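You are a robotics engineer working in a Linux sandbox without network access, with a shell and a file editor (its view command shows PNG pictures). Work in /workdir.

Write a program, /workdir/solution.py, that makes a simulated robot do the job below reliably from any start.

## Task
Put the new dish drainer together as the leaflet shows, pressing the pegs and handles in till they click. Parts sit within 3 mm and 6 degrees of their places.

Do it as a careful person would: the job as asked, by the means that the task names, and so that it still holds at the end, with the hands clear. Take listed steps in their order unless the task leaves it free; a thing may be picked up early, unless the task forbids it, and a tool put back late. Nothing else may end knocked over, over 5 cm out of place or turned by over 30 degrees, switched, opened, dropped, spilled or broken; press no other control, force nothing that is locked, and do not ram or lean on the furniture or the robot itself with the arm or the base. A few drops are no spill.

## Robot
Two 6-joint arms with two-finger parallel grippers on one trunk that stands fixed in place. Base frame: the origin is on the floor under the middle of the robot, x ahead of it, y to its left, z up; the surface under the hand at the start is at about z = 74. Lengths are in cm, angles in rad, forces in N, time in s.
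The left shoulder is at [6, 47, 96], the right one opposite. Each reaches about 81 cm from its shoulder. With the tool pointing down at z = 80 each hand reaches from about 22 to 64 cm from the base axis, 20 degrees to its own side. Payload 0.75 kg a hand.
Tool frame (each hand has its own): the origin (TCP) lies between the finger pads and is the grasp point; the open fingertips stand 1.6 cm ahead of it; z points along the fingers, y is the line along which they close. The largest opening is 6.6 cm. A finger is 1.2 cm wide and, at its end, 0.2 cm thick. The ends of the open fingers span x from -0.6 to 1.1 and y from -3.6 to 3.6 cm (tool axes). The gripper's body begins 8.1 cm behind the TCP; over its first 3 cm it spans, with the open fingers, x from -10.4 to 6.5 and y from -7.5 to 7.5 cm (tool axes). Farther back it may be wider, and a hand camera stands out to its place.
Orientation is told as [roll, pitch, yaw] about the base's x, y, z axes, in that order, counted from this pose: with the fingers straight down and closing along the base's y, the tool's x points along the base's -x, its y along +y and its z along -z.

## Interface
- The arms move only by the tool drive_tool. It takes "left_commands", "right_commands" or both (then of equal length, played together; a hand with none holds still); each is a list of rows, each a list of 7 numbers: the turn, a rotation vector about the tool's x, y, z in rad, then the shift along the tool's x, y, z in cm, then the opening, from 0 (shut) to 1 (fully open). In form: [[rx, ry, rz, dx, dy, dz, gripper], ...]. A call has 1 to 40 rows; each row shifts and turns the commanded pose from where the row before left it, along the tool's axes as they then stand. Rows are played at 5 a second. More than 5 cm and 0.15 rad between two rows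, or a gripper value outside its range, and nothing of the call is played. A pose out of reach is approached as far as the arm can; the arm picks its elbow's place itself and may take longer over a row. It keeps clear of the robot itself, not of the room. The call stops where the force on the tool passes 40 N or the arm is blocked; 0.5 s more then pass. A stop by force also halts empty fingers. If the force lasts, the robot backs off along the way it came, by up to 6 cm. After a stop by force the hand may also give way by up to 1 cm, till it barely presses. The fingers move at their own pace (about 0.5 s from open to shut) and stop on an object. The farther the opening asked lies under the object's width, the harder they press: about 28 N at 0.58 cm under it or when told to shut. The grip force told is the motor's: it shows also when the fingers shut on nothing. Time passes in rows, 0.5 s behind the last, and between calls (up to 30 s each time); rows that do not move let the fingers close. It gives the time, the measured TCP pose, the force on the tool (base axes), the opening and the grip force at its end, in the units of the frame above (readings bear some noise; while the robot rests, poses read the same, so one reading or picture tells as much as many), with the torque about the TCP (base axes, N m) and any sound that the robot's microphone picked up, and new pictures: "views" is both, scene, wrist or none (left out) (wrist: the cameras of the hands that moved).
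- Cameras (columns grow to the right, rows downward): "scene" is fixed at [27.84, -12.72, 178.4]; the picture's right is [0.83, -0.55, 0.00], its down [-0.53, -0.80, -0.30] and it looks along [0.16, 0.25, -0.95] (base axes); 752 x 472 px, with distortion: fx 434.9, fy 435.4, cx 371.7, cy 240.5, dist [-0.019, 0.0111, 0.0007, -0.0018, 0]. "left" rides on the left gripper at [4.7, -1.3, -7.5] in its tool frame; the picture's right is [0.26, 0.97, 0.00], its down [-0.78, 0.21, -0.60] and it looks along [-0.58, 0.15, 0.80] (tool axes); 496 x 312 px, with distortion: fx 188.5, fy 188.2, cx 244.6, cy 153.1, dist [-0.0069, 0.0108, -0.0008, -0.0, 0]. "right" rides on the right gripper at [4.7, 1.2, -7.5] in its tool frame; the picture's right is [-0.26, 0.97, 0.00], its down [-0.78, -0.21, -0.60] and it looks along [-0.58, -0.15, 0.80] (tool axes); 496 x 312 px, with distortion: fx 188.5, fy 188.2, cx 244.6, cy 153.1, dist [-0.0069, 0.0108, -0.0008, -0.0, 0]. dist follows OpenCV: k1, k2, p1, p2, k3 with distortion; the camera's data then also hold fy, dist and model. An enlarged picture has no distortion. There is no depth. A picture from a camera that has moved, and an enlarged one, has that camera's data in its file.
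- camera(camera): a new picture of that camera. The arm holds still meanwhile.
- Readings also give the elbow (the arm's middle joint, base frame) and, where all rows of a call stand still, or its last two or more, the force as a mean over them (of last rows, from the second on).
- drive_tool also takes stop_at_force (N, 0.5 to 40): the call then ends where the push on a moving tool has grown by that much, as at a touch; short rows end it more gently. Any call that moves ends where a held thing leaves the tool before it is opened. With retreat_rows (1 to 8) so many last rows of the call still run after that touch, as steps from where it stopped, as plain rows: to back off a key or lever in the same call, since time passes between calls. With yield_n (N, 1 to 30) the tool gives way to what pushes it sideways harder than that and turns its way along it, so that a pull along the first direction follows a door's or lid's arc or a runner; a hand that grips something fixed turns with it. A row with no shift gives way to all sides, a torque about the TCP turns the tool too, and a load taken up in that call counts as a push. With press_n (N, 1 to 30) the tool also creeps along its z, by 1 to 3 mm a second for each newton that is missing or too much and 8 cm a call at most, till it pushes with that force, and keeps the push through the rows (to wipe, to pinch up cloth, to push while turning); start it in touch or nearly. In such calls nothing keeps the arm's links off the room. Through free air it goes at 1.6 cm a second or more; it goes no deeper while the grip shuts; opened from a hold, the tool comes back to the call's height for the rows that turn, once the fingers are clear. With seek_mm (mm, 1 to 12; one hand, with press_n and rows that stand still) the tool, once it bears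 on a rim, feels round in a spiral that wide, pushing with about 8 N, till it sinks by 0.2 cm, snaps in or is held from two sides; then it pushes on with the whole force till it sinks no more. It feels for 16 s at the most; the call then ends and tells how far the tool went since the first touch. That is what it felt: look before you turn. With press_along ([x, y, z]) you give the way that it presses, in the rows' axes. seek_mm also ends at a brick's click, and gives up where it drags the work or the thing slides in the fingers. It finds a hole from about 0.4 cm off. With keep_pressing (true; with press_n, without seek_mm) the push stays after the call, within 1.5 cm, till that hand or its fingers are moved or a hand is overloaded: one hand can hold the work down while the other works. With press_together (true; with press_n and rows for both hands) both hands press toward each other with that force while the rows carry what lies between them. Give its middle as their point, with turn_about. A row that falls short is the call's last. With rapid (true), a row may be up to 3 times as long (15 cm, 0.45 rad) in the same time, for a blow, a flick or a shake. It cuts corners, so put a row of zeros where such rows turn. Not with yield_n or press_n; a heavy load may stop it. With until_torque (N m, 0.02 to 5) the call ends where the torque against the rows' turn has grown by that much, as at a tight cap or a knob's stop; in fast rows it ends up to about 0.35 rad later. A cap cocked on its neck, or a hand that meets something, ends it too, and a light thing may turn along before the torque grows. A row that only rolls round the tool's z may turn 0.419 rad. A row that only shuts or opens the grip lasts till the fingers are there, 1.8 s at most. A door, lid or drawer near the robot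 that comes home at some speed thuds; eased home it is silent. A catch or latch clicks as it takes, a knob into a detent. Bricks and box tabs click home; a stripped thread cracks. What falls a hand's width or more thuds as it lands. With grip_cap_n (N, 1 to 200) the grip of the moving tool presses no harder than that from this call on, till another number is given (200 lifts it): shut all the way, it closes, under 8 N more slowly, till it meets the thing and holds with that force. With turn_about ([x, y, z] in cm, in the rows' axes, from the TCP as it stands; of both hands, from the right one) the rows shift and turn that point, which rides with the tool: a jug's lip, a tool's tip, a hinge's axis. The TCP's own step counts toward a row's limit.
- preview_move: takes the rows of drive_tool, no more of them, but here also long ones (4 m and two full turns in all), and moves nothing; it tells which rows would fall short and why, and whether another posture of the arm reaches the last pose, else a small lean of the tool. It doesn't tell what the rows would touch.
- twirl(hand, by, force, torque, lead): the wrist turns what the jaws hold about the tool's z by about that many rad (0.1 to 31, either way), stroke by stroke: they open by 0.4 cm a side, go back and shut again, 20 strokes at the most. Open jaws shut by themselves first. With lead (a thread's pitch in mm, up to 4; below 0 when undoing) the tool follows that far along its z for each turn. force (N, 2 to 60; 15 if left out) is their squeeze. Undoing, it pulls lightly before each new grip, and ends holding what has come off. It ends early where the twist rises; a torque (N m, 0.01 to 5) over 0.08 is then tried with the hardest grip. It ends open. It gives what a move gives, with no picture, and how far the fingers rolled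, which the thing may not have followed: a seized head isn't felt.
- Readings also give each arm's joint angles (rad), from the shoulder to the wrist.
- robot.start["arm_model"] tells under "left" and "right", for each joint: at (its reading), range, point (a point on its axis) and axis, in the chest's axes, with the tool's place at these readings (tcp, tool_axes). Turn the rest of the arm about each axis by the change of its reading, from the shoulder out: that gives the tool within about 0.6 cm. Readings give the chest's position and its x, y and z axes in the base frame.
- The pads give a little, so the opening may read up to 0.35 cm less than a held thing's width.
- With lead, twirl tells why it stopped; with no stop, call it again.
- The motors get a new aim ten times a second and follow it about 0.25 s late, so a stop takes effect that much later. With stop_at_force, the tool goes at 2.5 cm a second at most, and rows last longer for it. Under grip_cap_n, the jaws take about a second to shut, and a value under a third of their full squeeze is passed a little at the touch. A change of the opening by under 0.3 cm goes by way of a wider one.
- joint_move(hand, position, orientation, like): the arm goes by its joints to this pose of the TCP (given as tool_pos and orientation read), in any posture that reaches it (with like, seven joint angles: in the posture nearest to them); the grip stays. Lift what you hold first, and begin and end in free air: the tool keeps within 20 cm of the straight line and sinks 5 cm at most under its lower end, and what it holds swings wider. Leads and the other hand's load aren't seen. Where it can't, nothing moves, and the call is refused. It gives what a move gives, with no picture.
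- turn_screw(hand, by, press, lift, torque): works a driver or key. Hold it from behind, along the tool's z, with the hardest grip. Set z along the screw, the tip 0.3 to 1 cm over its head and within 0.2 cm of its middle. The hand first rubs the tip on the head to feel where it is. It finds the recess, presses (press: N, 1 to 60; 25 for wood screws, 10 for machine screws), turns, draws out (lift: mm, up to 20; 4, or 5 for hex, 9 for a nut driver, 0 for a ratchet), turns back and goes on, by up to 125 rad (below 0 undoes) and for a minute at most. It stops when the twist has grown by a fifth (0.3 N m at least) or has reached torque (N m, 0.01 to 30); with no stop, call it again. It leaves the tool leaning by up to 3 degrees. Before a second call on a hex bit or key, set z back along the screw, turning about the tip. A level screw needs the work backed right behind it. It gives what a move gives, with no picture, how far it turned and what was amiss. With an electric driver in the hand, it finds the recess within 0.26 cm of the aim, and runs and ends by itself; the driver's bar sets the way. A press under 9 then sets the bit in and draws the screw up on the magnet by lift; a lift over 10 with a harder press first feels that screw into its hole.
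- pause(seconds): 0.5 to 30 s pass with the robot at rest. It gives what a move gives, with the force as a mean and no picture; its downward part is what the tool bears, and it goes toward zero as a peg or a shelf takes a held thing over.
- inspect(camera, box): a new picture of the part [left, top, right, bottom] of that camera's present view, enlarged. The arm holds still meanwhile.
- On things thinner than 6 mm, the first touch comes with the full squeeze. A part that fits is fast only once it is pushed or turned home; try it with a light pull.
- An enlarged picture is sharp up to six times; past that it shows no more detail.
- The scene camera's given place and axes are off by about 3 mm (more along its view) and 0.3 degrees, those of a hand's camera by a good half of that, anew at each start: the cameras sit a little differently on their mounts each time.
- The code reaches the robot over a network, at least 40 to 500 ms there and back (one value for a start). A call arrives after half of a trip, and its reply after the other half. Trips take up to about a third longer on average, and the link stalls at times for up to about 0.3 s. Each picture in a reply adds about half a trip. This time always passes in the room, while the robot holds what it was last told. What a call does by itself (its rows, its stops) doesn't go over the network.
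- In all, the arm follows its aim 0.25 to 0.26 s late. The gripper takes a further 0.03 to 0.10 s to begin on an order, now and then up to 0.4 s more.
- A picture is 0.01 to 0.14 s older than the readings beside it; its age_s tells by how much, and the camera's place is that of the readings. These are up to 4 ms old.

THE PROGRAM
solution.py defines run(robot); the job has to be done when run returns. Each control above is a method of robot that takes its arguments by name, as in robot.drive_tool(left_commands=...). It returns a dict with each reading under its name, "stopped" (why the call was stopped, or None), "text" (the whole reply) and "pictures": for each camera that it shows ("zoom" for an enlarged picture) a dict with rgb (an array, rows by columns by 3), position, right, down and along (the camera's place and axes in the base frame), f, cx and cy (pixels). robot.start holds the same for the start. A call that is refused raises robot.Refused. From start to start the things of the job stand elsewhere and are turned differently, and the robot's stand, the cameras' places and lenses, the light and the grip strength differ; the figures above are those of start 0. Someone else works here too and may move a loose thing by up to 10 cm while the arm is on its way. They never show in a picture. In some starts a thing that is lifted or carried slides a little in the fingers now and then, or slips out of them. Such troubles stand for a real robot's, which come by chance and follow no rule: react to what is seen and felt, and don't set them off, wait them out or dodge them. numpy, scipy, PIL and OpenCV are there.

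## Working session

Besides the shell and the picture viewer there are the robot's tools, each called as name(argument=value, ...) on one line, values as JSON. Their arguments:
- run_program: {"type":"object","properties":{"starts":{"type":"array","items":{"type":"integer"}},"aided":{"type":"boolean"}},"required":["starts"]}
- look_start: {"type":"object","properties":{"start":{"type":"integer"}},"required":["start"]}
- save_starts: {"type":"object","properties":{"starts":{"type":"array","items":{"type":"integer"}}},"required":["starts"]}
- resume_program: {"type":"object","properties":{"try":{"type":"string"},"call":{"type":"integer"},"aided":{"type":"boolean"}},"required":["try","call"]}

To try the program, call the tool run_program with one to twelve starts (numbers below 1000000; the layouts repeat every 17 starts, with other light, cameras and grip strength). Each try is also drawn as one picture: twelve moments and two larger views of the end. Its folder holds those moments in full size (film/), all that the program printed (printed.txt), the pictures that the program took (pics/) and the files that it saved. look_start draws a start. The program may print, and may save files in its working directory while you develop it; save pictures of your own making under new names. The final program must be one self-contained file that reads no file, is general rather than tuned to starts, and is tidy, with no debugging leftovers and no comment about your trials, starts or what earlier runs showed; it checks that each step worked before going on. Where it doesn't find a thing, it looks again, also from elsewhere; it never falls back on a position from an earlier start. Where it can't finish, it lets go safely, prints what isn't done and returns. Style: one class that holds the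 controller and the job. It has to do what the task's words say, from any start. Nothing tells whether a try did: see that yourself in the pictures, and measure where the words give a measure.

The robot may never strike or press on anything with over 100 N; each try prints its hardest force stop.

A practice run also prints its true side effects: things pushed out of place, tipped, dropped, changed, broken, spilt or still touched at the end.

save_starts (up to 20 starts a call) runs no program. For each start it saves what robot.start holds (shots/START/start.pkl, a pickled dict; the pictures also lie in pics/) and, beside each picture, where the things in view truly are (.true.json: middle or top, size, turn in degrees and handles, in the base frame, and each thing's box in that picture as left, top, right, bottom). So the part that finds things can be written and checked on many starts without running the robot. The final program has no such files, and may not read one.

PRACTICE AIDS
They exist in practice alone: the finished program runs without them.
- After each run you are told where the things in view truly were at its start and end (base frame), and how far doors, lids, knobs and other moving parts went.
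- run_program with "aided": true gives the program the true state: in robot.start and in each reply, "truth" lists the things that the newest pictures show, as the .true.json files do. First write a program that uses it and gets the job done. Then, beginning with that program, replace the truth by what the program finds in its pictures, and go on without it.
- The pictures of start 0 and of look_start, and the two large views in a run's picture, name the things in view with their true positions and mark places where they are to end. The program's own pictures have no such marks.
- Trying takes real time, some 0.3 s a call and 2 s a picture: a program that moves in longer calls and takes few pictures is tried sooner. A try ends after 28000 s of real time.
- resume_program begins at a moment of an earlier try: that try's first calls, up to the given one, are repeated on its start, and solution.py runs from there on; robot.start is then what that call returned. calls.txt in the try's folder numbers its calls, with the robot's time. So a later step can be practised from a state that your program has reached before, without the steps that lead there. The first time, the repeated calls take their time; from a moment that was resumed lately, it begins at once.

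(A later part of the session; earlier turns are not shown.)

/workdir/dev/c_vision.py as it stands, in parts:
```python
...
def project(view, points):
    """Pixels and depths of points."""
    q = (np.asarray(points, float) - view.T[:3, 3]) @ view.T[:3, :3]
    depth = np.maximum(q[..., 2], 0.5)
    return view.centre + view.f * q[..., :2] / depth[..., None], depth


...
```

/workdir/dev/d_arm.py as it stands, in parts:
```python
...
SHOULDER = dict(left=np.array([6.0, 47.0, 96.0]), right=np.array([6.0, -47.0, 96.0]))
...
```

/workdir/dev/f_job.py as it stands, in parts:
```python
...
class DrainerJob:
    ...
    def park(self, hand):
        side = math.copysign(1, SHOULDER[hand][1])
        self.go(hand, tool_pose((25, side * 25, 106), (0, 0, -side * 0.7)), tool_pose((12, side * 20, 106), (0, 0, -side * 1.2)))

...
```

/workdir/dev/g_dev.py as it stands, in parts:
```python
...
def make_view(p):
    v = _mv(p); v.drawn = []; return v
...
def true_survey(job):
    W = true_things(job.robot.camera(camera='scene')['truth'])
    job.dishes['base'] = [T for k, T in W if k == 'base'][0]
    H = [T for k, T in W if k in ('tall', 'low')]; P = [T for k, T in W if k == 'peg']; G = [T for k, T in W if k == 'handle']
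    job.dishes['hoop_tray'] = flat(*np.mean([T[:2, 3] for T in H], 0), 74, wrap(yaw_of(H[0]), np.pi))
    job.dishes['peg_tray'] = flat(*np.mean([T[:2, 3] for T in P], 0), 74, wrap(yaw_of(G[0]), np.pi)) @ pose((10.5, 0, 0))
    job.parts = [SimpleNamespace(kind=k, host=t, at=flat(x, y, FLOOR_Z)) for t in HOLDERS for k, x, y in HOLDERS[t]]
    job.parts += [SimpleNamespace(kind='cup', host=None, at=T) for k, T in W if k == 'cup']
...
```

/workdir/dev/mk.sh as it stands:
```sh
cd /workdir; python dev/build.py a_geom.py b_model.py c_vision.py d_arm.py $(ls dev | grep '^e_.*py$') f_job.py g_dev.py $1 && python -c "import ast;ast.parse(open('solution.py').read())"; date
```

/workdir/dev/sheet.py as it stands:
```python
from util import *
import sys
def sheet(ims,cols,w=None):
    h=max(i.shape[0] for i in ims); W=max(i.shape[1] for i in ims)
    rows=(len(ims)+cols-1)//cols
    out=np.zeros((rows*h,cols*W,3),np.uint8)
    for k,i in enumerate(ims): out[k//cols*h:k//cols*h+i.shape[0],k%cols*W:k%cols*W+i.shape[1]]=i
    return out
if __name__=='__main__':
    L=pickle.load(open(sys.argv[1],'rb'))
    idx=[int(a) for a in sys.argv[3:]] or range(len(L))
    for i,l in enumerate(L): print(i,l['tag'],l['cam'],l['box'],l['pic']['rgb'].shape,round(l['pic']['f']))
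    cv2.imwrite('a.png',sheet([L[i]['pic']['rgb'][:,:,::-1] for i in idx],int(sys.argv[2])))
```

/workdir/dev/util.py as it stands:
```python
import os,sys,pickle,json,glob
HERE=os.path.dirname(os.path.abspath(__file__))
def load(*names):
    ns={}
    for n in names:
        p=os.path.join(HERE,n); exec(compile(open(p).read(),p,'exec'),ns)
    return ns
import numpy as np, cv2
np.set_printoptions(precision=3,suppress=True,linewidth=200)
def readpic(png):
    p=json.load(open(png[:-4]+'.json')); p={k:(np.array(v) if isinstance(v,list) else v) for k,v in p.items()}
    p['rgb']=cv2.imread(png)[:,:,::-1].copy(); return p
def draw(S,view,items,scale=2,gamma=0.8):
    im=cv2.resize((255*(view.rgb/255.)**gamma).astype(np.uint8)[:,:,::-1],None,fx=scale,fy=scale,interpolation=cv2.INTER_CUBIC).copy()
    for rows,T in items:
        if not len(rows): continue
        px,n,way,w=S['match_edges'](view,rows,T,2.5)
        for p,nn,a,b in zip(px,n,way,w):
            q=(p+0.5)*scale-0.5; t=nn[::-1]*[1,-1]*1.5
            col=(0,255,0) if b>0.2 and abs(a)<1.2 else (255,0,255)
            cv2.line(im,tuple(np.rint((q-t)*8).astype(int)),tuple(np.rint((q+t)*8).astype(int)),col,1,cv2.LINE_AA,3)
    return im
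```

View /workdir/a.png

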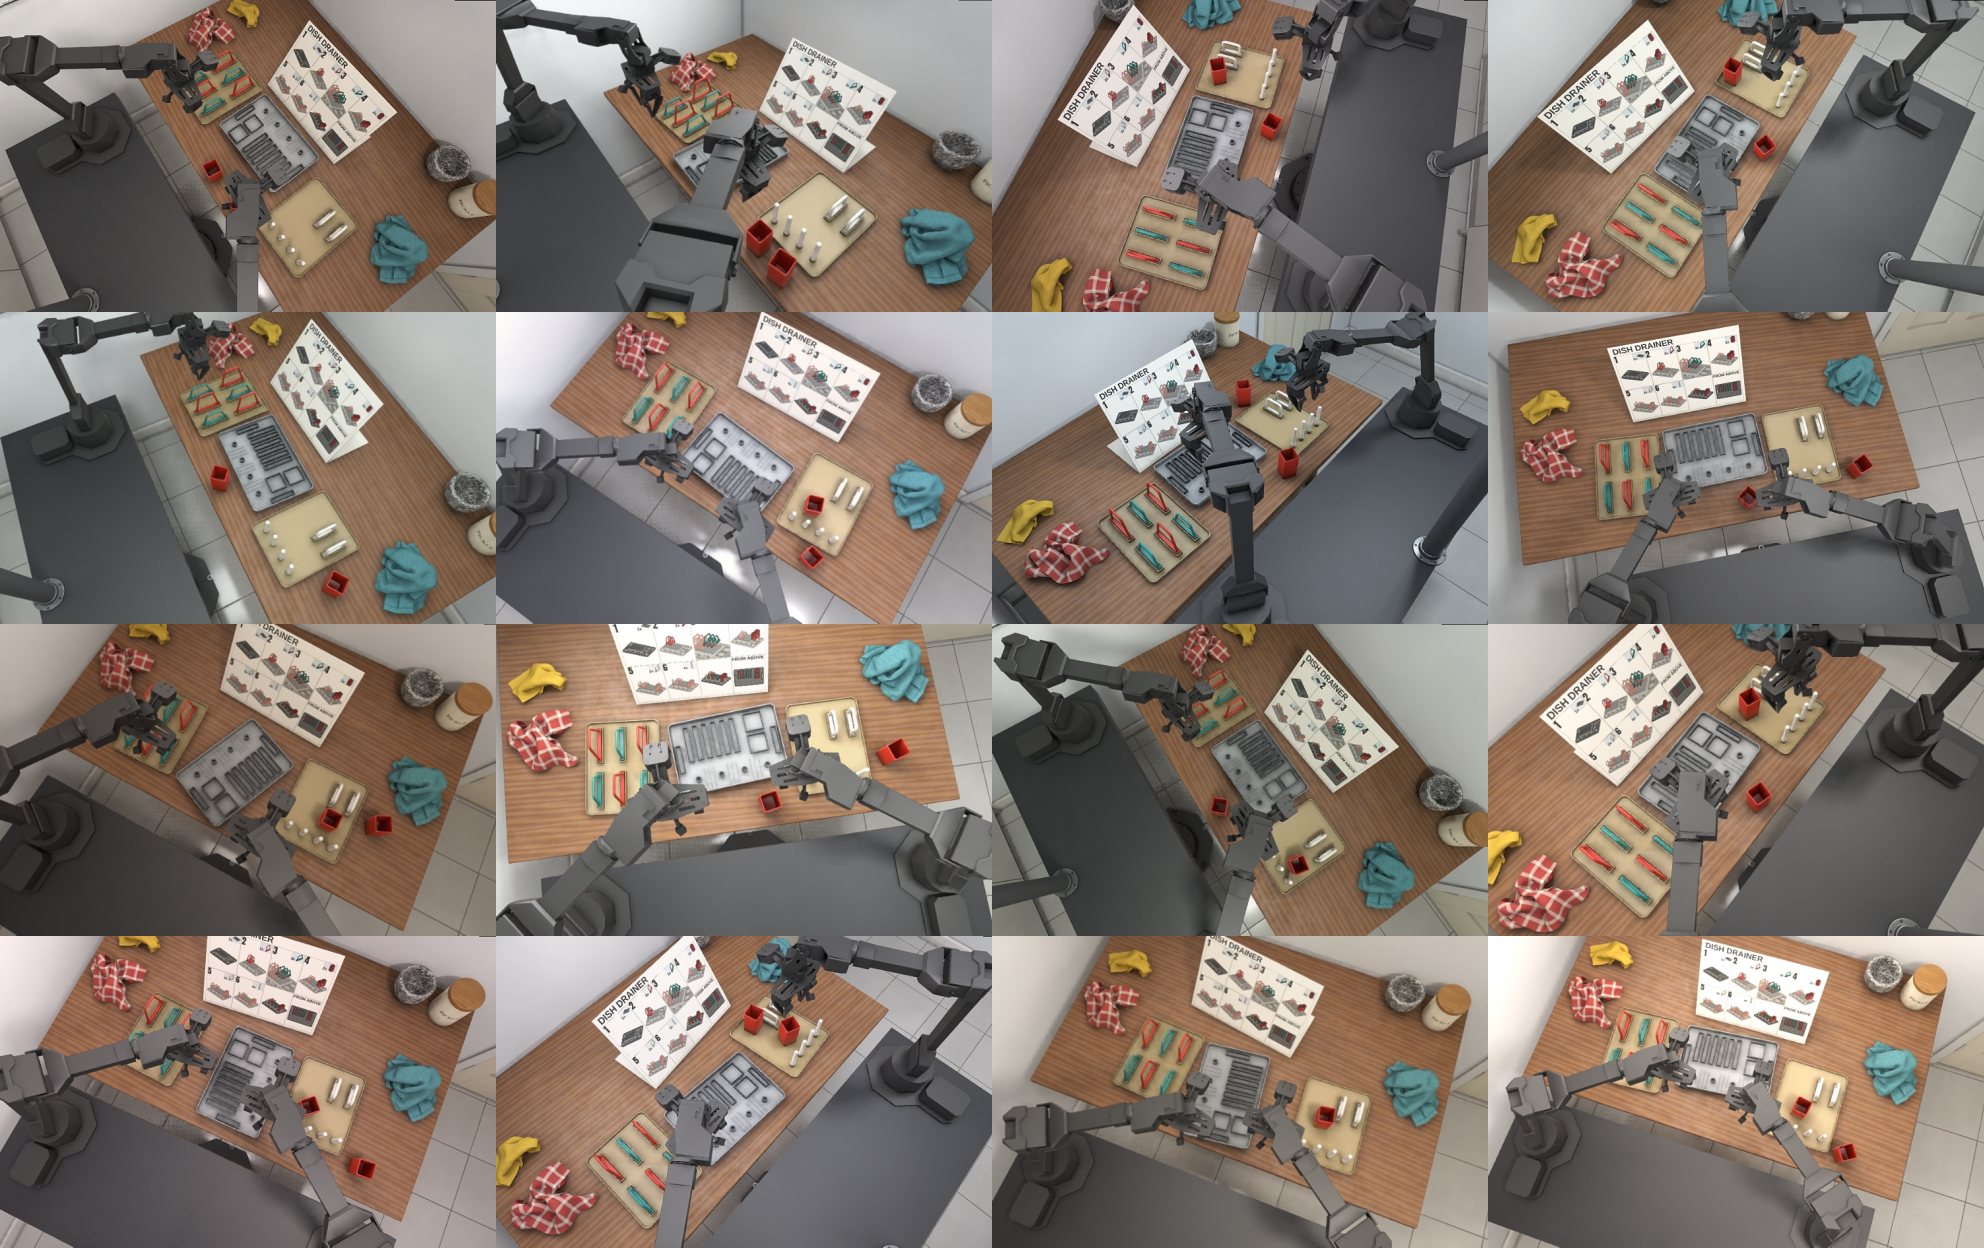

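```bash
cd /workdir; cat > dev/x4.py <<'E'
def run(robot):
    job=DrainerJob(robot)
    for h in SHOULDER: job.park(h)
    true_survey(job)
    out={'start':{k:v for k,v in robot.start.items() if k!='pictures'}}
    r=robot.inspect(camera='scene',box=[0,0,752,472]); out['full']=r['pictures']['zoom']; out['truth']=r['truth']; out['dishes']=job.dishes
    out['cups']=[p.at for p in job.parts if p.kind=='cup']
    c=make_view(r['pictures']['zoom'])
    out['zooms']=[]
    for P,half in [(T[:3,3],21 if k=='base' else 19) for k,T in job.dishes.items()]+[(T[:3,3]+[0,0,5],10) for T in out['cups']]:
        (u,v),d=project(c,P); a=half*c.f/d
        box=[max(0,int(u-a)),max(0,int(v-a)),min(752,int(u+a)),min(472,int(v+a))]
        out['zooms'].append((box,robot.inspect(camera='scene',box=box)['pictures']['zoom']))
    pickle.dump(out,open('survey.pkl','wb'))
E
sh dev/mk.sh x4.py
```

```text
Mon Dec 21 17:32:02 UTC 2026
```

run_program(starts=[17,18,19,20,21,22,23,24,25,26,27,28], aided=true)

```text
start 17: the program ran to its end; ended at 9 s after 9 calls; force stops 0; side effects: none; picture: runs/015_start17/film.png
truly, at the start (base frame, cm): drainer base middle [57.1, 14.8, 75.2], turned 93.0 degrees; tall plate hoop middle [60.8, 52.8, 79.1], turned -89.0 degrees; tall plate hoop middle [46.9, 45.7, 79.1], turned -89.0 degrees; tall plate hoop middle [60.9, 38.8, 79.1], turned -89.0 degrees; low plate hoop middle [46.8, 52.7, 77.7], turned -89.0 degrees; low plate hoop middle [60.9, 45.8, 77.7], turned -89.0 degrees; low plate hoop middle [46.9, 38.7, 77.7], turned -89.0 degrees; cutlery cup middle [34.6, 0.5, 78.7], turned -128.0 degrees; cutlery cup middle [33.0, 15.2, 78.7], turned -95.0 degrees; tumbler peg middle [39.9, -11.8, 79.1], turned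 94.0 degrees; tumbler peg middle [40.2, -16.8, 79.1], turned 94.0 degrees; tumbler peg middle [40.5, -21.8, 79.1], turned 94.0 degrees; tumbler peg middle [40.9, -26.8, 79.1], turned 94.0 degrees; drainer handle middle [57.0, -20.2, 77.6], turned -86.0 degrees; drainer handle middle [57.3, -26.2, 77.6], turned -86.0 degrees; hoop packing tray middle [53.9, 45.7, 74.8], turned -89.0 degrees
truly, at the end (base frame, cm): drainer base middle [57.1, 14.8, 75.2], turned 93.0 degrees; tall plate hoop middle [60.8, 52.8, 79.1], turned -89.0 degrees; tall plate hoop middle [46.9, 45.7, 79.1], turned -89.0 degrees; tall plate hoop middle [60.9, 38.8, 79.1], turned -89.0 degrees; low plate hoop middle [46.8, 52.7, 77.7], turned -89.0 degrees; low plate hoop middle [60.9, 45.8, 77.7], turned -89.0 degrees; low plate hoop middle [46.9, 38.7, 77.7], turned -89.0 degrees; cutlery cup middle [34.6, 0.5, 78.7], turned -128.0 degrees; cutlery cup middle [33.0, 15.2, 78.7], turned -95.0 degrees; tumbler peg middle [39.9, -11.8, 79.1], turned 94.0 degrees; tumbler peg middle [40.2, -16.8, 79.1], turned 94.0 degrees; tumbler peg middle [40.5, -21.8, 79.1], turned 94.0 degrees; tumbler peg middle [40.9, -26.8, 79.1], turned 94.0 degrees; drainer handle middle [57.0, -20.2, 77.6], turned -86.0 degrees; drainer handle middle [57.3, -26.2, 77.6], turned -86.0 degrees

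start 18: the program ran to its end; ended at 10 s after 9 calls; force stops 0; side effects: none; picture: runs/015_start18/film.png
truly, at the start (base frame, cm): drainer base middle [53.1, 4.8, 75.2], turned 178.0 degrees; tall plate hoop middle [64.2, 38.9, 79.1], turned -86.0 degrees; tall plate hoop middle [50.7, 30.9, 79.1], turned -86.0 degrees; tall plate hoop middle [65.2, 24.9, 79.1], turned -86.0 degrees; low plate hoop middle [50.2, 37.9, 77.7], turned -86.0 degrees; low plate hoop middle [64.7, 31.9, 77.7], turned -86.0 degrees; low plate hoop middle [51.2, 23.9, 77.7], turned -86.0 degrees; cutlery cup middle [38.5, -26.5, 78.7], turned -86.0 degrees; cutlery cup middle [37.5, -36.1, 78.7], turned 14.0 degrees; tumbler peg middle [47.2, -23.6, 79.1], turned 91.0 degrees; tumbler peg middle [47.3, -28.6, 79.1], turned 91.0 degrees; tumbler peg middle [47.4, -33.6, 79.1], turned 91.0 degrees; tumbler peg middle [47.4, -38.6, 79.1], turned 91.0 degrees; drainer handle middle [63.9, -32.8, 77.6], turned -89.0 degrees; drainer handle middle [64.0, -38.8, 77.6], turned -89.0 degrees; peg packing tray middle [57.8, -30.9, 74.8], turned -89.0 degrees
truly, at the end (base frame, cm): drainer base middle [53.1, 4.8, 75.2], turned 178.0 degrees; tall plate hoop middle [64.2, 38.9, 79.1], turned -86.0 degrees; tall plate hoop middle [50.7, 30.9, 79.1], turned -86.0 degrees; tall plate hoop middle [65.2, 24.9, 79.1], turned -86.0 degrees; low plate hoop middle [50.2, 37.9, 77.7], turned -86.0 degrees; low plate hoop middle [64.7, 31.9, 77.7], turned -86.0 degrees; low plate hoop middle [51.2, 23.9, 77.7], turned -86.0 degrees; cutlery cup middle [38.5, -26.5, 78.7], turned -86.0 degrees; cutlery cup middle [37.5, -36.1, 78.7], turned 14.0 degrees; tumbler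 peg middle [47.2, -23.6, 79.1], turned 91.0 degrees; tumbler peg middle [47.3, -28.6, 79.1], turned 91.0 degrees; tumbler peg middle [47.4, -33.6, 79.1], turned 91.0 degrees; tumbler peg middle [47.4, -38.6, 79.1], turned 91.0 degrees; drainer handle middle [63.9, -32.8, 77.6], turned -89.0 degrees; drainer handle middle [64.0, -38.8, 77.6], turned -89.0 degrees

start 19: the program ran to its end; ended at 10 s after 9 calls; force stops 0; side effects: none; picture: runs/015_start19/film.png
truly, at the start (base frame, cm): drainer base middle [52.5, 14.1, 75.2], turned -88.0 degrees; tall plate hoop middle [60.0, 55.0, 79.1], turned -88.0 degrees; tall plate hoop middle [46.3, 47.5, 79.1], turned -88.0 degrees; tall plate hoop middle [60.6, 41.0, 79.1], turned -88.0 degrees; low plate hoop middle [46.1, 54.5, 77.7], turned -88.0 degrees; low plate hoop middle [60.3, 48.0, 77.7], turned -88.0 degrees; low plate hoop middle [46.6, 40.5, 77.7], turned -88.0 degrees; cutlery cup middle [58.1, -12.7, 79.1], turned -60.0 degrees; cutlery cup middle [34.1, 2.3, 78.7], turned -104.0 degrees; tumbler peg middle [40.5, -9.8, 79.1], turned 91.0 degrees; tumbler peg middle [40.5, -14.8, 79.1], turned 91.0 degrees; tumbler peg middle [40.6, -19.8, 79.1], turned 91.0 degrees; tumbler peg middle [40.7, -24.8, 79.1], turned 91.0 degrees; drainer handle middle [57.1, -19.0, 77.6], turned -89.0 degrees; drainer handle middle [57.2, -25.0, 77.6], turned -89.0 degrees; peg packing tray middle [51.1, -17.1, 74.8], turned -89.0 degrees
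truly, at the end (base frame, cm): drainer base middle [52.5, 14.1, 75.2], turned -88.0 degrees; tall plate hoop middle [60.0, 55.0, 79.1], turned -88.0 degrees; tall plate hoop middle [46.3, 47.5, 79.1], turned -88.0 degrees; tall plate hoop middle [60.6, 41.0, 79.1], turned -88.0 degrees; low plate hoop middle [46.1, 54.5, 77.7], turned -88.0 degrees; low plate hoop middle [60.3, 48.0, 77.7], turned -88.0 degrees; low plate hoop middle [46.6, 40.5, 77.7], turned -88.0 degrees; cutlery cup middle [58.1, -12.7, 79.1], turned -60.0 degrees; cutlery cup middle [34.1, 2.3, 78.7], turned -104.0 degrees; tumbler peg middle [40.5, -9.8, 79.1], turned 91.0 degrees; tumbler peg middle [40.5, -14.8, 79.1], turned 91.0 degrees; tumbler peg middle [40.6, -19.8, 79.1], turned 91.0 degrees; tumbler peg middle [40.7, -24.8, 79.1], turned 91.0 degrees; drainer handle middle [57.1, -19.0, 77.6], turned -89.0 degrees; drainer handle middle [57.2, -25.0, 77.6], turned -89.0 degrees

start 20: the program ran to its end; ended at 10 s after 9 calls; force stops 0; side effects: none; picture: runs/015_start20/film.png
truly, at the start (base frame, cm): drainer base middle [47.3, -3.9, 75.2], turned -89.0 degrees; tall plate hoop middle [54.5, 33.9, 79.1], turned -90.0 degrees; tall plate hoop middle [40.5, 26.9, 79.1], turned -90.0 degrees; tall plate hoop middle [54.5, 19.9, 79.1], turned -90.0 degrees; low plate hoop middle [40.5, 33.9, 77.7], turned -90.0 degrees; low plate hoop middle [54.5, 26.9, 77.7], turned -90.0 degrees; low plate hoop middle [40.5, 19.9, 77.7], turned -90.0 degrees; cutlery cup middle [54.6, -31.5, 79.1], turned -89.0 degrees; cutlery cup middle [30.3, -12.7, 78.7], turned -110.0 degrees; tumbler peg middle [34.6, -31.0, 79.1], turned 91.0 degrees; tumbler peg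 middle [34.7, -36.0, 79.1], turned 91.0 degrees; tumbler peg middle [34.9, -41.0, 79.1], turned 91.0 degrees; tumbler peg middle [35.0, -46.0, 79.1], turned 91.0 degrees; drainer handle middle [51.3, -40.1, 77.6], turned -89.0 degrees; drainer handle middle [51.5, -46.1, 77.6], turned -89.0 degrees; peg packing tray middle [45.3, -38.3, 74.8], turned -89.0 degrees
truly, at the end (base frame, cm): drainer base middle [47.3, -3.9, 75.2], turned -89.0 degrees; tall plate hoop middle [54.5, 33.9, 79.1], turned -90.0 degrees; tall plate hoop middle [40.5, 26.9, 79.1], turned -90.0 degrees; tall plate hoop middle [54.5, 19.9, 79.1], turned -90.0 degrees; low plate hoop middle [40.5, 33.9, 77.7], turned -90.0 degrees; low plate hoop middle [54.5, 26.9, 77.7], turned -90.0 degrees; low plate hoop middle [40.5, 19.9, 77.7], turned -90.0 degrees; cutlery cup middle [54.6, -31.5, 79.1], turned -89.0 degrees; cutlery cup middle [30.3, -12.7, 78.7], turned -110.0 degrees; tumbler peg middle [34.6, -31.0, 79.1], turned 91.0 degrees; tumbler peg middle [34.7, -36.0, 79.1], turned 91.0 degrees; tumbler peg middle [34.9, -41.0, 79.1], turned 91.0 degrees; tumbler peg middle [35.0, -46.0, 79.1], turned 91.0 degrees; drainer handle middle [51.3, -40.1, 77.6], turned -89.0 degrees; drainer handle middle [51.5, -46.1, 77.6], turned -89.0 degrees

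start 21: the program ran to its end; ended at 11 s after 9 calls; force stops 0; side effects: none; picture: runs/015_start21/film.png
truly, at the start (base frame, cm): drainer base middle [56.6, 14.3, 75.2], turned -93.0 degrees; tall plate hoop middle [61.8, 52.1, 79.1], turned -90.0 degrees; tall plate hoop middle [47.7, 45.1, 79.1], turned -90.0 degrees; tall plate hoop middle [61.7, 38.1, 79.1], turned -90.0 degrees; low plate hoop middle [47.8, 52.1, 77.7], turned -90.0 degrees; low plate hoop middle [61.7, 45.1, 77.7], turned -90.0 degrees; low plate hoop middle [47.7, 38.1, 77.7], turned -90.0 degrees; cutlery cup middle [54.8, -34.0, 78.7], turned -57.0 degrees; cutlery cup middle [38.7, 13.3, 78.7], turned -132.0 degrees; tumbler peg middle [45.0, -9.0, 79.1], turned 90.0 degrees; tumbler peg middle [45.0, -14.0, 79.1], turned 90.0 degrees; tumbler peg middle [45.0, -19.0, 79.1], turned 90.0 degrees; tumbler peg middle [45.0, -24.0, 79.1], turned 90.0 degrees; drainer handle middle [61.5, -18.5, 77.6], turned -90.0 degrees; drainer handle middle [61.5, -24.5, 77.6], turned -90.0 degrees; hoop packing tray middle [54.7, 45.1, 74.8], turned -90.0 degrees
truly, at the end (base frame, cm): drainer base middle [56.6, 14.3, 75.2], turned -93.0 degrees; tall plate hoop middle [61.8, 52.1, 79.1], turned -90.0 degrees; tall plate hoop middle [47.7, 45.1, 79.1], turned -90.0 degrees; tall plate hoop middle [61.7, 38.1, 79.1], turned -90.0 degrees; low plate hoop middle [47.8, 52.1, 77.7], turned -90.0 degrees; low plate hoop middle [61.7, 45.1, 77.7], turned -90.0 degrees; low plate hoop middle [47.7, 38.1, 77.7], turned -90.0 degrees; cutlery cup middle [54.8, -34.0, 78.7], turned -57.0 degrees; cutlery cup middle [38.7, 13.3, 78.7], turned -132.0 degrees; tumbler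 peg middle [45.0, -9.0, 79.1], turned 90.0 degrees; tumbler peg middle [45.0, -14.0, 79.1], turned 90.0 degrees; tumbler peg middle [45.0, -19.0, 79.1], turned 90.0 degrees; tumbler peg middle [45.0, -24.0, 79.1], turned 90.0 degrees; drainer handle middle [61.5, -18.5, 77.6], turned -90.0 degrees; drainer handle middle [61.5, -24.5, 77.6], turned -90.0 degrees

start 22: the program ran to its end; ended at 9 s after 9 calls; force stops 0; side effects: none; picture: runs/015_start22/film.png
truly, at the start (base frame, cm): drainer base middle [51.8, 0.1, 75.2], turned 85.0 degrees; tall plate hoop middle [64.1, 40.1, 79.1], turned -88.0 degrees; tall plate hoop middle [50.3, 32.7, 79.1], turned -88.0 degrees; tall plate hoop middle [64.5, 26.1, 79.1], turned -88.0 degrees; low plate hoop middle [50.1, 39.6, 77.7], turned -88.0 degrees; low plate hoop middle [64.3, 33.1, 77.7], turned -88.0 degrees; low plate hoop middle [50.5, 25.7, 77.7], turned -88.0 degrees; cutlery cup middle [52.4, -29.6, 79.1], turned 19.0 degrees; cutlery cup middle [37.7, -37.4, 78.7], turned -14.0 degrees; tumbler peg middle [46.1, -25.7, 79.1], turned 93.0 degrees; tumbler peg middle [46.4, -30.7, 79.1], turned 93.0 degrees; tumbler peg middle [46.6, -35.7, 79.1], turned 93.0 degrees; tumbler peg middle [46.9, -40.7, 79.1], turned 93.0 degrees; drainer handle middle [63.1, -34.4, 77.6], turned -87.0 degrees; drainer handle middle [63.4, -40.4, 77.6], turned -87.0 degrees; peg packing tray middle [57.0, -32.7, 74.8], turned -87.0 degrees
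truly, at the end (base frame, cm): drainer base middle [51.8, 0.1, 75.2], turned 85.0 degrees; tall plate hoop middle [64.1, 40.1, 79.1], turned -88.0 degrees; tall plate hoop middle [50.3, 32.7, 79.1], turned -88.0 degrees; tall plate hoop middle [64.5, 26.1, 79.1], turned -88.0 degrees; low plate hoop middle [50.1, 39.6, 77.7], turned -88.0 degrees; low plate hoop middle [64.3, 33.1, 77.7], turned -88.0 degrees; low plate hoop middle [50.5, 25.7, 77.7], turned -88.0 degrees; cutlery cup middle [52.4, -29.6, 79.1], turned 19.0 degrees; cutlery cup middle [37.7, -37.4, 78.7], turned -14.0 degrees; tumbler peg middle [46.1, -25.7, 79.1], turned 93.0 degrees; tumbler peg middle [46.4, -30.7, 79.1], turned 93.0 degrees; tumbler peg middle [46.6, -35.7, 79.1], turned 93.0 degrees; tumbler peg middle [46.9, -40.7, 79.1], turned 93.0 degrees; drainer handle middle [63.1, -34.4, 77.6], turned -87.0 degrees; drainer handle middle [63.4, -40.4, 77.6], turned -87.0 degrees

start 23: the program ran to its end; ended at 10 s after 9 calls; force stops 0; side effects: none; picture: runs/015_start23/film.png
truly, at the start (base frame, cm): drainer base middle [52.3, 10.8, 75.2], turned -94.0 degrees; tall plate hoop middle [53.9, 49.3, 79.1], turned -93.0 degrees; tall plate hoop middle [39.6, 43.1, 79.1], turned -93.0 degrees; tall plate hoop middle [53.1, 35.3, 79.1], turned -93.0 degrees; low plate hoop middle [40.0, 50.1, 77.7], turned -93.0 degrees; low plate hoop middle [53.5, 42.3, 77.7], turned -93.0 degrees; low plate hoop middle [39.2, 36.1, 77.7], turned -93.0 degrees; cutlery cup middle [64.6, -20.6, 78.7], turned -37.0 degrees; cutlery cup middle [29.6, -3.1, 78.7], turned 63.0 degrees; tumbler peg middle [35.0, -14.0, 79.1], turned 90.0 degrees; tumbler peg middle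 [35.0, -19.0, 79.1], turned 90.0 degrees; tumbler peg middle [35.0, -24.0, 79.1], turned 90.0 degrees; tumbler peg middle [35.0, -29.0, 79.1], turned 90.0 degrees; drainer handle middle [51.5, -23.5, 77.6], turned -90.0 degrees; drainer handle middle [51.5, -29.5, 77.6], turned -90.0 degrees; hoop packing tray middle [46.6, 42.7, 74.8], turned -93.0 degrees
truly, at the end (base frame, cm): drainer base middle [52.3, 10.8, 75.2], turned -94.0 degrees; tall plate hoop middle [53.9, 49.3, 79.1], turned -93.0 degrees; tall plate hoop middle [39.6, 43.1, 79.1], turned -93.0 degrees; tall plate hoop middle [53.1, 35.3, 79.1], turned -93.0 degrees; low plate hoop middle [40.0, 50.1, 77.7], turned -93.0 degrees; low plate hoop middle [53.5, 42.3, 77.7], turned -93.0 degrees; low plate hoop middle [39.2, 36.1, 77.7], turned -93.0 degrees; cutlery cup middle [64.6, -20.6, 78.7], turned -37.0 degrees; cutlery cup middle [29.6, -3.1, 78.7], turned 63.0 degrees; tumbler peg middle [35.0, -14.0, 79.1], turned 90.0 degrees; tumbler peg middle [35.0, -19.0, 79.1], turned 90.0 degrees; tumbler peg middle [35.0, -24.0, 79.1], turned 90.0 degrees; tumbler peg middle [35.0, -29.0, 79.1], turned 90.0 degrees; drainer handle middle [51.5, -23.5, 77.6], turned -90.0 degrees; drainer handle middle [51.5, -29.5, 77.6], turned -90.0 degrees

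start 24: the program ran to its end; ended at 13 s after 9 calls; force stops 0; side effects: none; picture: runs/015_start24/film.png
truly, at the start (base frame, cm): drainer base middle [54.2, 14.2, 75.2], turned -89.0 degrees; tall plate hoop middle [59.2, 51.9, 79.1], turned -94.0 degrees; tall plate hoop middle [44.7, 46.0, 79.1], turned -94.0 degrees; tall plate hoop middle [58.2, 38.0, 79.1], turned -94.0 degrees; low plate hoop middle [45.3, 53.0, 77.7], turned -94.0 degrees; low plate hoop middle [58.7, 44.9, 77.7], turned -94.0 degrees; low plate hoop middle [44.2, 39.0, 77.7], turned -94.0 degrees; cutlery cup middle [38.3, -33.6, 78.7], turned 113.0 degrees; cutlery cup middle [35.0, 6.0, 78.7], turned 37.0 degrees; tumbler peg middle [40.0, -9.0, 79.1], turned 90.0 degrees; tumbler peg middle [40.0, -14.0, 79.1], turned 90.0 degrees; tumbler peg middle [40.0, -19.0, 79.1], turned 90.0 degrees; tumbler peg middle [40.0, -24.0, 79.1], turned 90.0 degrees; drainer handle middle [56.5, -18.5, 77.6], turned -90.0 degrees; drainer handle middle [56.5, -24.5, 77.6], turned -90.0 degrees; hoop packing tray middle [51.7, 45.5, 74.8], turned -94.0 degrees
truly, at the end (base frame, cm): drainer base middle [54.2, 14.2, 75.2], turned -89.0 degrees; tall plate hoop middle [59.2, 51.9, 79.1], turned -94.0 degrees; tall plate hoop middle [44.7, 46.0, 79.1], turned -94.0 degrees; tall plate hoop middle [58.2, 38.0, 79.1], turned -94.0 degrees; low plate hoop middle [45.3, 53.0, 77.7], turned -94.0 degrees; low plate hoop middle [58.7, 44.9, 77.7], turned -94.0 degrees; low plate hoop middle [44.2, 39.0, 77.7], turned -94.0 degrees; cutlery cup middle [38.3, -33.6, 78.7], turned 113.0 degrees; cutlery cup middle [35.0, 6.0, 78.7], turned 37.0 degrees; tumbler peg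 middle [40.0, -9.0, 79.1], turned 90.0 degrees; tumbler peg middle [40.0, -14.0, 79.1], turned 90.0 degrees; tumbler peg middle [40.0, -19.0, 79.1], turned 90.0 degrees; tumbler peg middle [40.0, -24.0, 79.1], turned 90.0 degrees; drainer handle middle [56.5, -18.5, 77.6], turned -90.0 degrees; drainer handle middle [56.5, -24.5, 77.6], turned -90.0 degrees

start 25: the program ran to its end; ended at 11 s after 9 calls; force stops 0; side effects: none; picture: runs/015_start25/film.png
truly, at the start (base frame, cm): drainer base middle [48.6, 10.2, 75.2], turned 157.0 degrees; tall plate hoop middle [57.7, 48.3, 79.1], turned -88.0 degrees; tall plate hoop middle [43.9, 40.9, 79.1], turned -88.0 degrees; tall plate hoop middle [58.1, 34.3, 79.1], turned -88.0 degrees; low plate hoop middle [43.7, 47.9, 77.7], turned -88.0 degrees; low plate hoop middle [57.9, 41.3, 77.7], turned -88.0 degrees; low plate hoop middle [44.1, 33.9, 77.7], turned -88.0 degrees; cutlery cup middle [47.0, -24.5, 79.1], turned 180.0 degrees; cutlery cup middle [53.1, -39.2, 78.7], turned -65.0 degrees; tumbler peg middle [40.0, -14.0, 79.1], turned 90.0 degrees; tumbler peg middle [40.0, -19.0, 79.1], turned 90.0 degrees; tumbler peg middle [40.0, -24.0, 79.1], turned 90.0 degrees; tumbler peg middle [40.0, -29.0, 79.1], turned 90.0 degrees; drainer handle middle [56.5, -23.5, 77.6], turned -90.0 degrees; drainer handle middle [56.5, -29.5, 77.6], turned -90.0 degrees; peg packing tray middle [50.5, -21.5, 74.8], turned -90.0 degrees
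truly, at the end (base frame, cm): drainer base middle [48.6, 10.2, 75.2], turned 157.0 degrees; tall plate hoop middle [57.7, 48.3, 79.1], turned -88.0 degrees; tall plate hoop middle [43.9, 40.9, 79.1], turned -88.0 degrees; tall plate hoop middle [58.1, 34.3, 79.1], turned -88.0 degrees; low plate hoop middle [43.7, 47.9, 77.7], turned -88.0 degrees; low plate hoop middle [57.9, 41.3, 77.7], turned -88.0 degrees; low plate hoop middle [44.1, 33.9, 77.7], turned -88.0 degrees; cutlery cup middle [47.0, -24.5, 79.1], turned 180.0 degrees; cutlery cup middle [53.1, -39.2, 78.7], turned -65.0 degrees; tumbler peg middle [40.0, -14.0, 79.1], turned 90.0 degrees; tumbler peg middle [40.0, -19.0, 79.1], turned 90.0 degrees; tumbler peg middle [40.0, -24.0, 79.1], turned 90.0 degrees; tumbler peg middle [40.0, -29.0, 79.1], turned 90.0 degrees; drainer handle middle [56.5, -23.5, 77.6], turned -90.0 degrees; drainer handle middle [56.5, -29.5, 77.6], turned -90.0 degrees

start 26: the program ran to its end; ended at 9 s after 9 calls; force stops 0; side effects: none; picture: runs/015_start26/film.png
truly, at the start (base frame, cm): drainer base middle [48.3, 4.6, 75.2], turned -86.0 degrees; tall plate hoop middle [55.1, 44.0, 79.1], turned -95.0 degrees; tall plate hoop middle [40.6, 38.1, 79.1], turned -95.0 degrees; tall plate hoop middle [54.0, 30.0, 79.1], turned -95.0 degrees; low plate hoop middle [41.2, 45.1, 77.7], turned -95.0 degrees; low plate hoop middle [54.6, 37.0, 77.7], turned -95.0 degrees; low plate hoop middle [40.0, 31.2, 77.7], turned -95.0 degrees; cutlery cup middle [29.9, -5.2, 78.7], turned 101.0 degrees; cutlery cup middle [39.7, -44.3, 78.7], turned 19.0 degrees; tumbler peg middle [35.0, -19.0, 79.1], turned 90.0 degrees; tumbler peg middle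 [35.0, -24.0, 79.1], turned 90.0 degrees; tumbler peg middle [35.0, -29.0, 79.1], turned 90.0 degrees; tumbler peg middle [35.0, -34.0, 79.1], turned 90.0 degrees; drainer handle middle [51.5, -28.5, 77.6], turned -90.0 degrees; drainer handle middle [51.5, -34.5, 77.6], turned -90.0 degrees; peg packing tray middle [45.5, -26.5, 74.8], turned -90.0 degrees
truly, at the end (base frame, cm): drainer base middle [48.3, 4.6, 75.2], turned -86.0 degrees; tall plate hoop middle [55.1, 44.0, 79.1], turned -95.0 degrees; tall plate hoop middle [40.6, 38.1, 79.1], turned -95.0 degrees; tall plate hoop middle [54.0, 30.0, 79.1], turned -95.0 degrees; low plate hoop middle [41.2, 45.1, 77.7], turned -95.0 degrees; low plate hoop middle [54.6, 37.0, 77.7], turned -95.0 degrees; low plate hoop middle [40.0, 31.2, 77.7], turned -95.0 degrees; cutlery cup middle [29.9, -5.2, 78.7], turned 101.0 degrees; cutlery cup middle [39.7, -44.3, 78.7], turned 19.0 degrees; tumbler peg middle [35.0, -19.0, 79.1], turned 90.0 degrees; tumbler peg middle [35.0, -24.0, 79.1], turned 90.0 degrees; tumbler peg middle [35.0, -29.0, 79.1], turned 90.0 degrees; tumbler peg middle [35.0, -34.0, 79.1], turned 90.0 degrees; drainer handle middle [51.5, -28.5, 77.6], turned -90.0 degrees; drainer handle middle [51.5, -34.5, 77.6], turned -90.0 degrees

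start 27: the program ran to its end; ended at 11 s after 9 calls; force stops 0; side effects: none; picture: runs/015_start27/film.png
truly, at the start (base frame, cm): drainer base middle [55.5, -0.3, 75.2], turned -88.0 degrees; tall plate hoop middle [60.1, 38.9, 79.1], turned -88.0 degrees; tall plate hoop middle [46.4, 31.3, 79.1], turned -88.0 degrees; tall plate hoop middle [60.7, 24.9, 79.1], turned -88.0 degrees; low plate hoop middle [46.1, 38.3, 77.7], turned -88.0 degrees; low plate hoop middle [60.4, 31.9, 77.7], turned -88.0 degrees; low plate hoop middle [46.7, 24.3, 77.7], turned -88.0 degrees; cutlery cup middle [46.9, -36.4, 79.1], turned -11.0 degrees; cutlery cup middle [34.9, -5.4, 78.7], turned 138.0 degrees; tumbler peg middle [41.3, -24.4, 79.1], turned 90.0 degrees; tumbler peg middle [41.4, -29.4, 79.1], turned 90.0 degrees; tumbler peg middle [41.4, -34.4, 79.1], turned 90.0 degrees; tumbler peg middle [41.4, -39.4, 79.1], turned 90.0 degrees; drainer handle middle [57.9, -33.8, 77.6], turned -90.0 degrees; drainer handle middle [57.9, -39.8, 77.6], turned -90.0 degrees; peg packing tray middle [51.9, -31.9, 74.8], turned -90.0 degrees
truly, at the end (base frame, cm): drainer base middle [55.5, -0.3, 75.2], turned -88.0 degrees; tall plate hoop middle [60.1, 38.9, 79.1], turned -88.0 degrees; tall plate hoop middle [46.4, 31.3, 79.1], turned -88.0 degrees; tall plate hoop middle [60.7, 24.9, 79.1], turned -88.0 degrees; low plate hoop middle [46.1, 38.3, 77.7], turned -88.0 degrees; low plate hoop middle [60.4, 31.9, 77.7], turned -88.0 degrees; low plate hoop middle [46.7, 24.3, 77.7], turned -88.0 degrees; cutlery cup middle [46.9, -36.4, 79.1], turned -11.0 degrees; cutlery cup middle [34.9, -5.4, 78.7], turned 138.0 degrees; tumbler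 peg middle [41.3, -24.4, 79.1], turned 90.0 degrees; tumbler peg middle [41.4, -29.4, 79.1], turned 90.0 degrees; tumbler peg middle [41.4, -34.4, 79.1], turned 90.0 degrees; tumbler peg middle [41.4, -39.4, 79.1], turned 90.0 degrees; drainer handle middle [57.9, -33.8, 77.6], turned -90.0 degrees; drainer handle middle [57.9, -39.8, 77.6], turned -90.0 degrees

start 28: the program ran to its end; ended at 10 s after 9 calls; force stops 0; side effects: none; picture: runs/015_start28/film.png
truly, at the start (base frame, cm): drainer base middle [49.1, -4.7, 75.2], turned -86.0 degrees; tall plate hoop middle [54.7, 33.7, 79.1], turned -89.0 degrees; tall plate hoop middle [40.8, 26.5, 79.1], turned -89.0 degrees; tall plate hoop middle [55.0, 19.7, 79.1], turned -89.0 degrees; low plate hoop middle [40.7, 33.5, 77.7], turned -89.0 degrees; low plate hoop middle [54.8, 26.7, 77.7], turned -89.0 degrees; low plate hoop middle [41.0, 19.5, 77.7], turned -89.0 degrees; cutlery cup middle [29.3, -7.4, 78.7], turned 164.0 degrees; cutlery cup middle [50.1, -30.3, 79.1], turned -19.0 degrees; tumbler peg middle [35.0, -29.0, 79.1], turned 90.0 degrees; tumbler peg middle [35.0, -34.0, 79.1], turned 90.0 degrees; tumbler peg middle [35.0, -39.0, 79.1], turned 90.0 degrees; tumbler peg middle [35.0, -44.0, 79.1], turned 90.0 degrees; drainer handle middle [51.5, -38.5, 77.6], turned -90.0 degrees; drainer handle middle [51.5, -44.5, 77.6], turned -90.0 degrees; hoop packing tray middle [47.8, 26.6, 74.8], turned -89.0 degrees
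truly, at the end (base frame, cm): drainer base middle [49.1, -4.7, 75.2], turned -86.0 degrees; tall plate hoop middle [54.7, 33.7, 79.1], turned -89.0 degrees; tall plate hoop middle [40.8, 26.5, 79.1], turned -89.0 degrees; tall plate hoop middle [55.0, 19.7, 79.1], turned -89.0 degrees; low plate hoop middle [40.7, 33.5, 77.7], turned -89.0 degrees; low plate hoop middle [54.8, 26.7, 77.7], turned -89.0 degrees; low plate hoop middle [41.0, 19.5, 77.7], turned -89.0 degrees; cutlery cup middle [29.3, -7.4, 78.7], turned 164.0 degrees; cutlery cup middle [50.1, -30.3, 79.1], turned -19.0 degrees; tumbler peg middle [35.0, -29.0, 79.1], turned 90.0 degrees; tumbler peg middle [35.0, -34.0, 79.1], turned 90.0 degrees; tumbler peg middle [35.0, -39.0, 79.1], turned 90.0 degrees; tumbler peg middle [35.0, -44.0, 79.1], turned 90.0 degrees; drainer handle middle [51.5, -38.5, 77.6], turned -90.0 degrees; drainer handle middle [51.5, -44.5, 77.6], turned -90.0 degrees
```

```bash
cd /workdir; cat > dev/s1.py <<'E'
from util import *
from sheet import sheet
S=load('a_geom.py','b_model.py','c_vision.py'); globals().update(S)
ims=[]
for st in range(17,29):
    D=pickle.load(open(f'runs/015_start{st}/survey.pkl','rb')); v=make_view(D['full'])
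    xs,ys=np.arange(95,10,-0.33),np.arange(75,-75,-0.33)
    P=np.stack([*np.meshgrid(xs,ys,indexing='ij'),np.full((len(xs),len(ys)),74.)],-1)
    im=cv2.remap(D['full']['rgb'],project(v,P)[0].astype(np.float32),None,cv2.INTER_LINEAR)
    ims.append(im[:,:,::-1]); print(st,v.T[:3,3],D['full']['rgb'].shape,[(z['rgb'].shape,round(z['f'])) for b,z in D['zooms']][::3])
cv2.imwrite('a.png',sheet(ims,4))
E
python dev/s1.py
```

```text
17 [ 29.3   4.5 182. ] (472, 752, 3) [((472, 752, 3), 1253), ((472, 752, 3), 2440)]
18 [ 27.37   0.99 193.67] (472, 752, 3) [((472, 752, 3), 1389), ((472, 752, 3), 2724)]
19 [ 28.31  46.22 176.02] (472, 752, 3) [((472, 752, 3), 1235), ((472, 752, 3), 2682)]
20 [ 12.45  12.81 176.39] (472, 752, 3) [((472, 752, 3), 1239), ((472, 752, 3), 2623)]
21 [-26.72 -94.19 204.18] (472, 752, 3) [((472, 752, 3), 2135), ((472, 752, 3), 3676)]
22 [ 31.44  53.3  163.76] (472, 752, 3) [((472, 752, 3), 1202), ((472, 752, 3), 2785)]
23 [  5.29  28.04 212.78] (472, 752, 3) [((472, 752, 3), 1665), ((472, 752, 3), 3581)]
24 [ 26.12  -3.3  183.49] (472, 752, 3) [((472, 752, 3), 1286), ((472, 752, 3), 2333)]
25 [ 19.02 -73.03 141.48] (472, 752, 3) [((472, 752, 3), 1262), ((472, 752, 3), 1935)]
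26 [ 20.75  27.12 181.32] (472, 752, 3) [((472, 752, 3), 1275), ((472, 752, 3), 2536)]
27 [ 16.02 -29.5  210.58] (472, 752, 3) [((472, 752, 3), 1636), ((472, 752, 3), 3093)]
28 [  6.52 -30.39 210.71] (472, 752, 3) [((472, 752, 3), 1645), ((472, 752, 3), 3206)]
```

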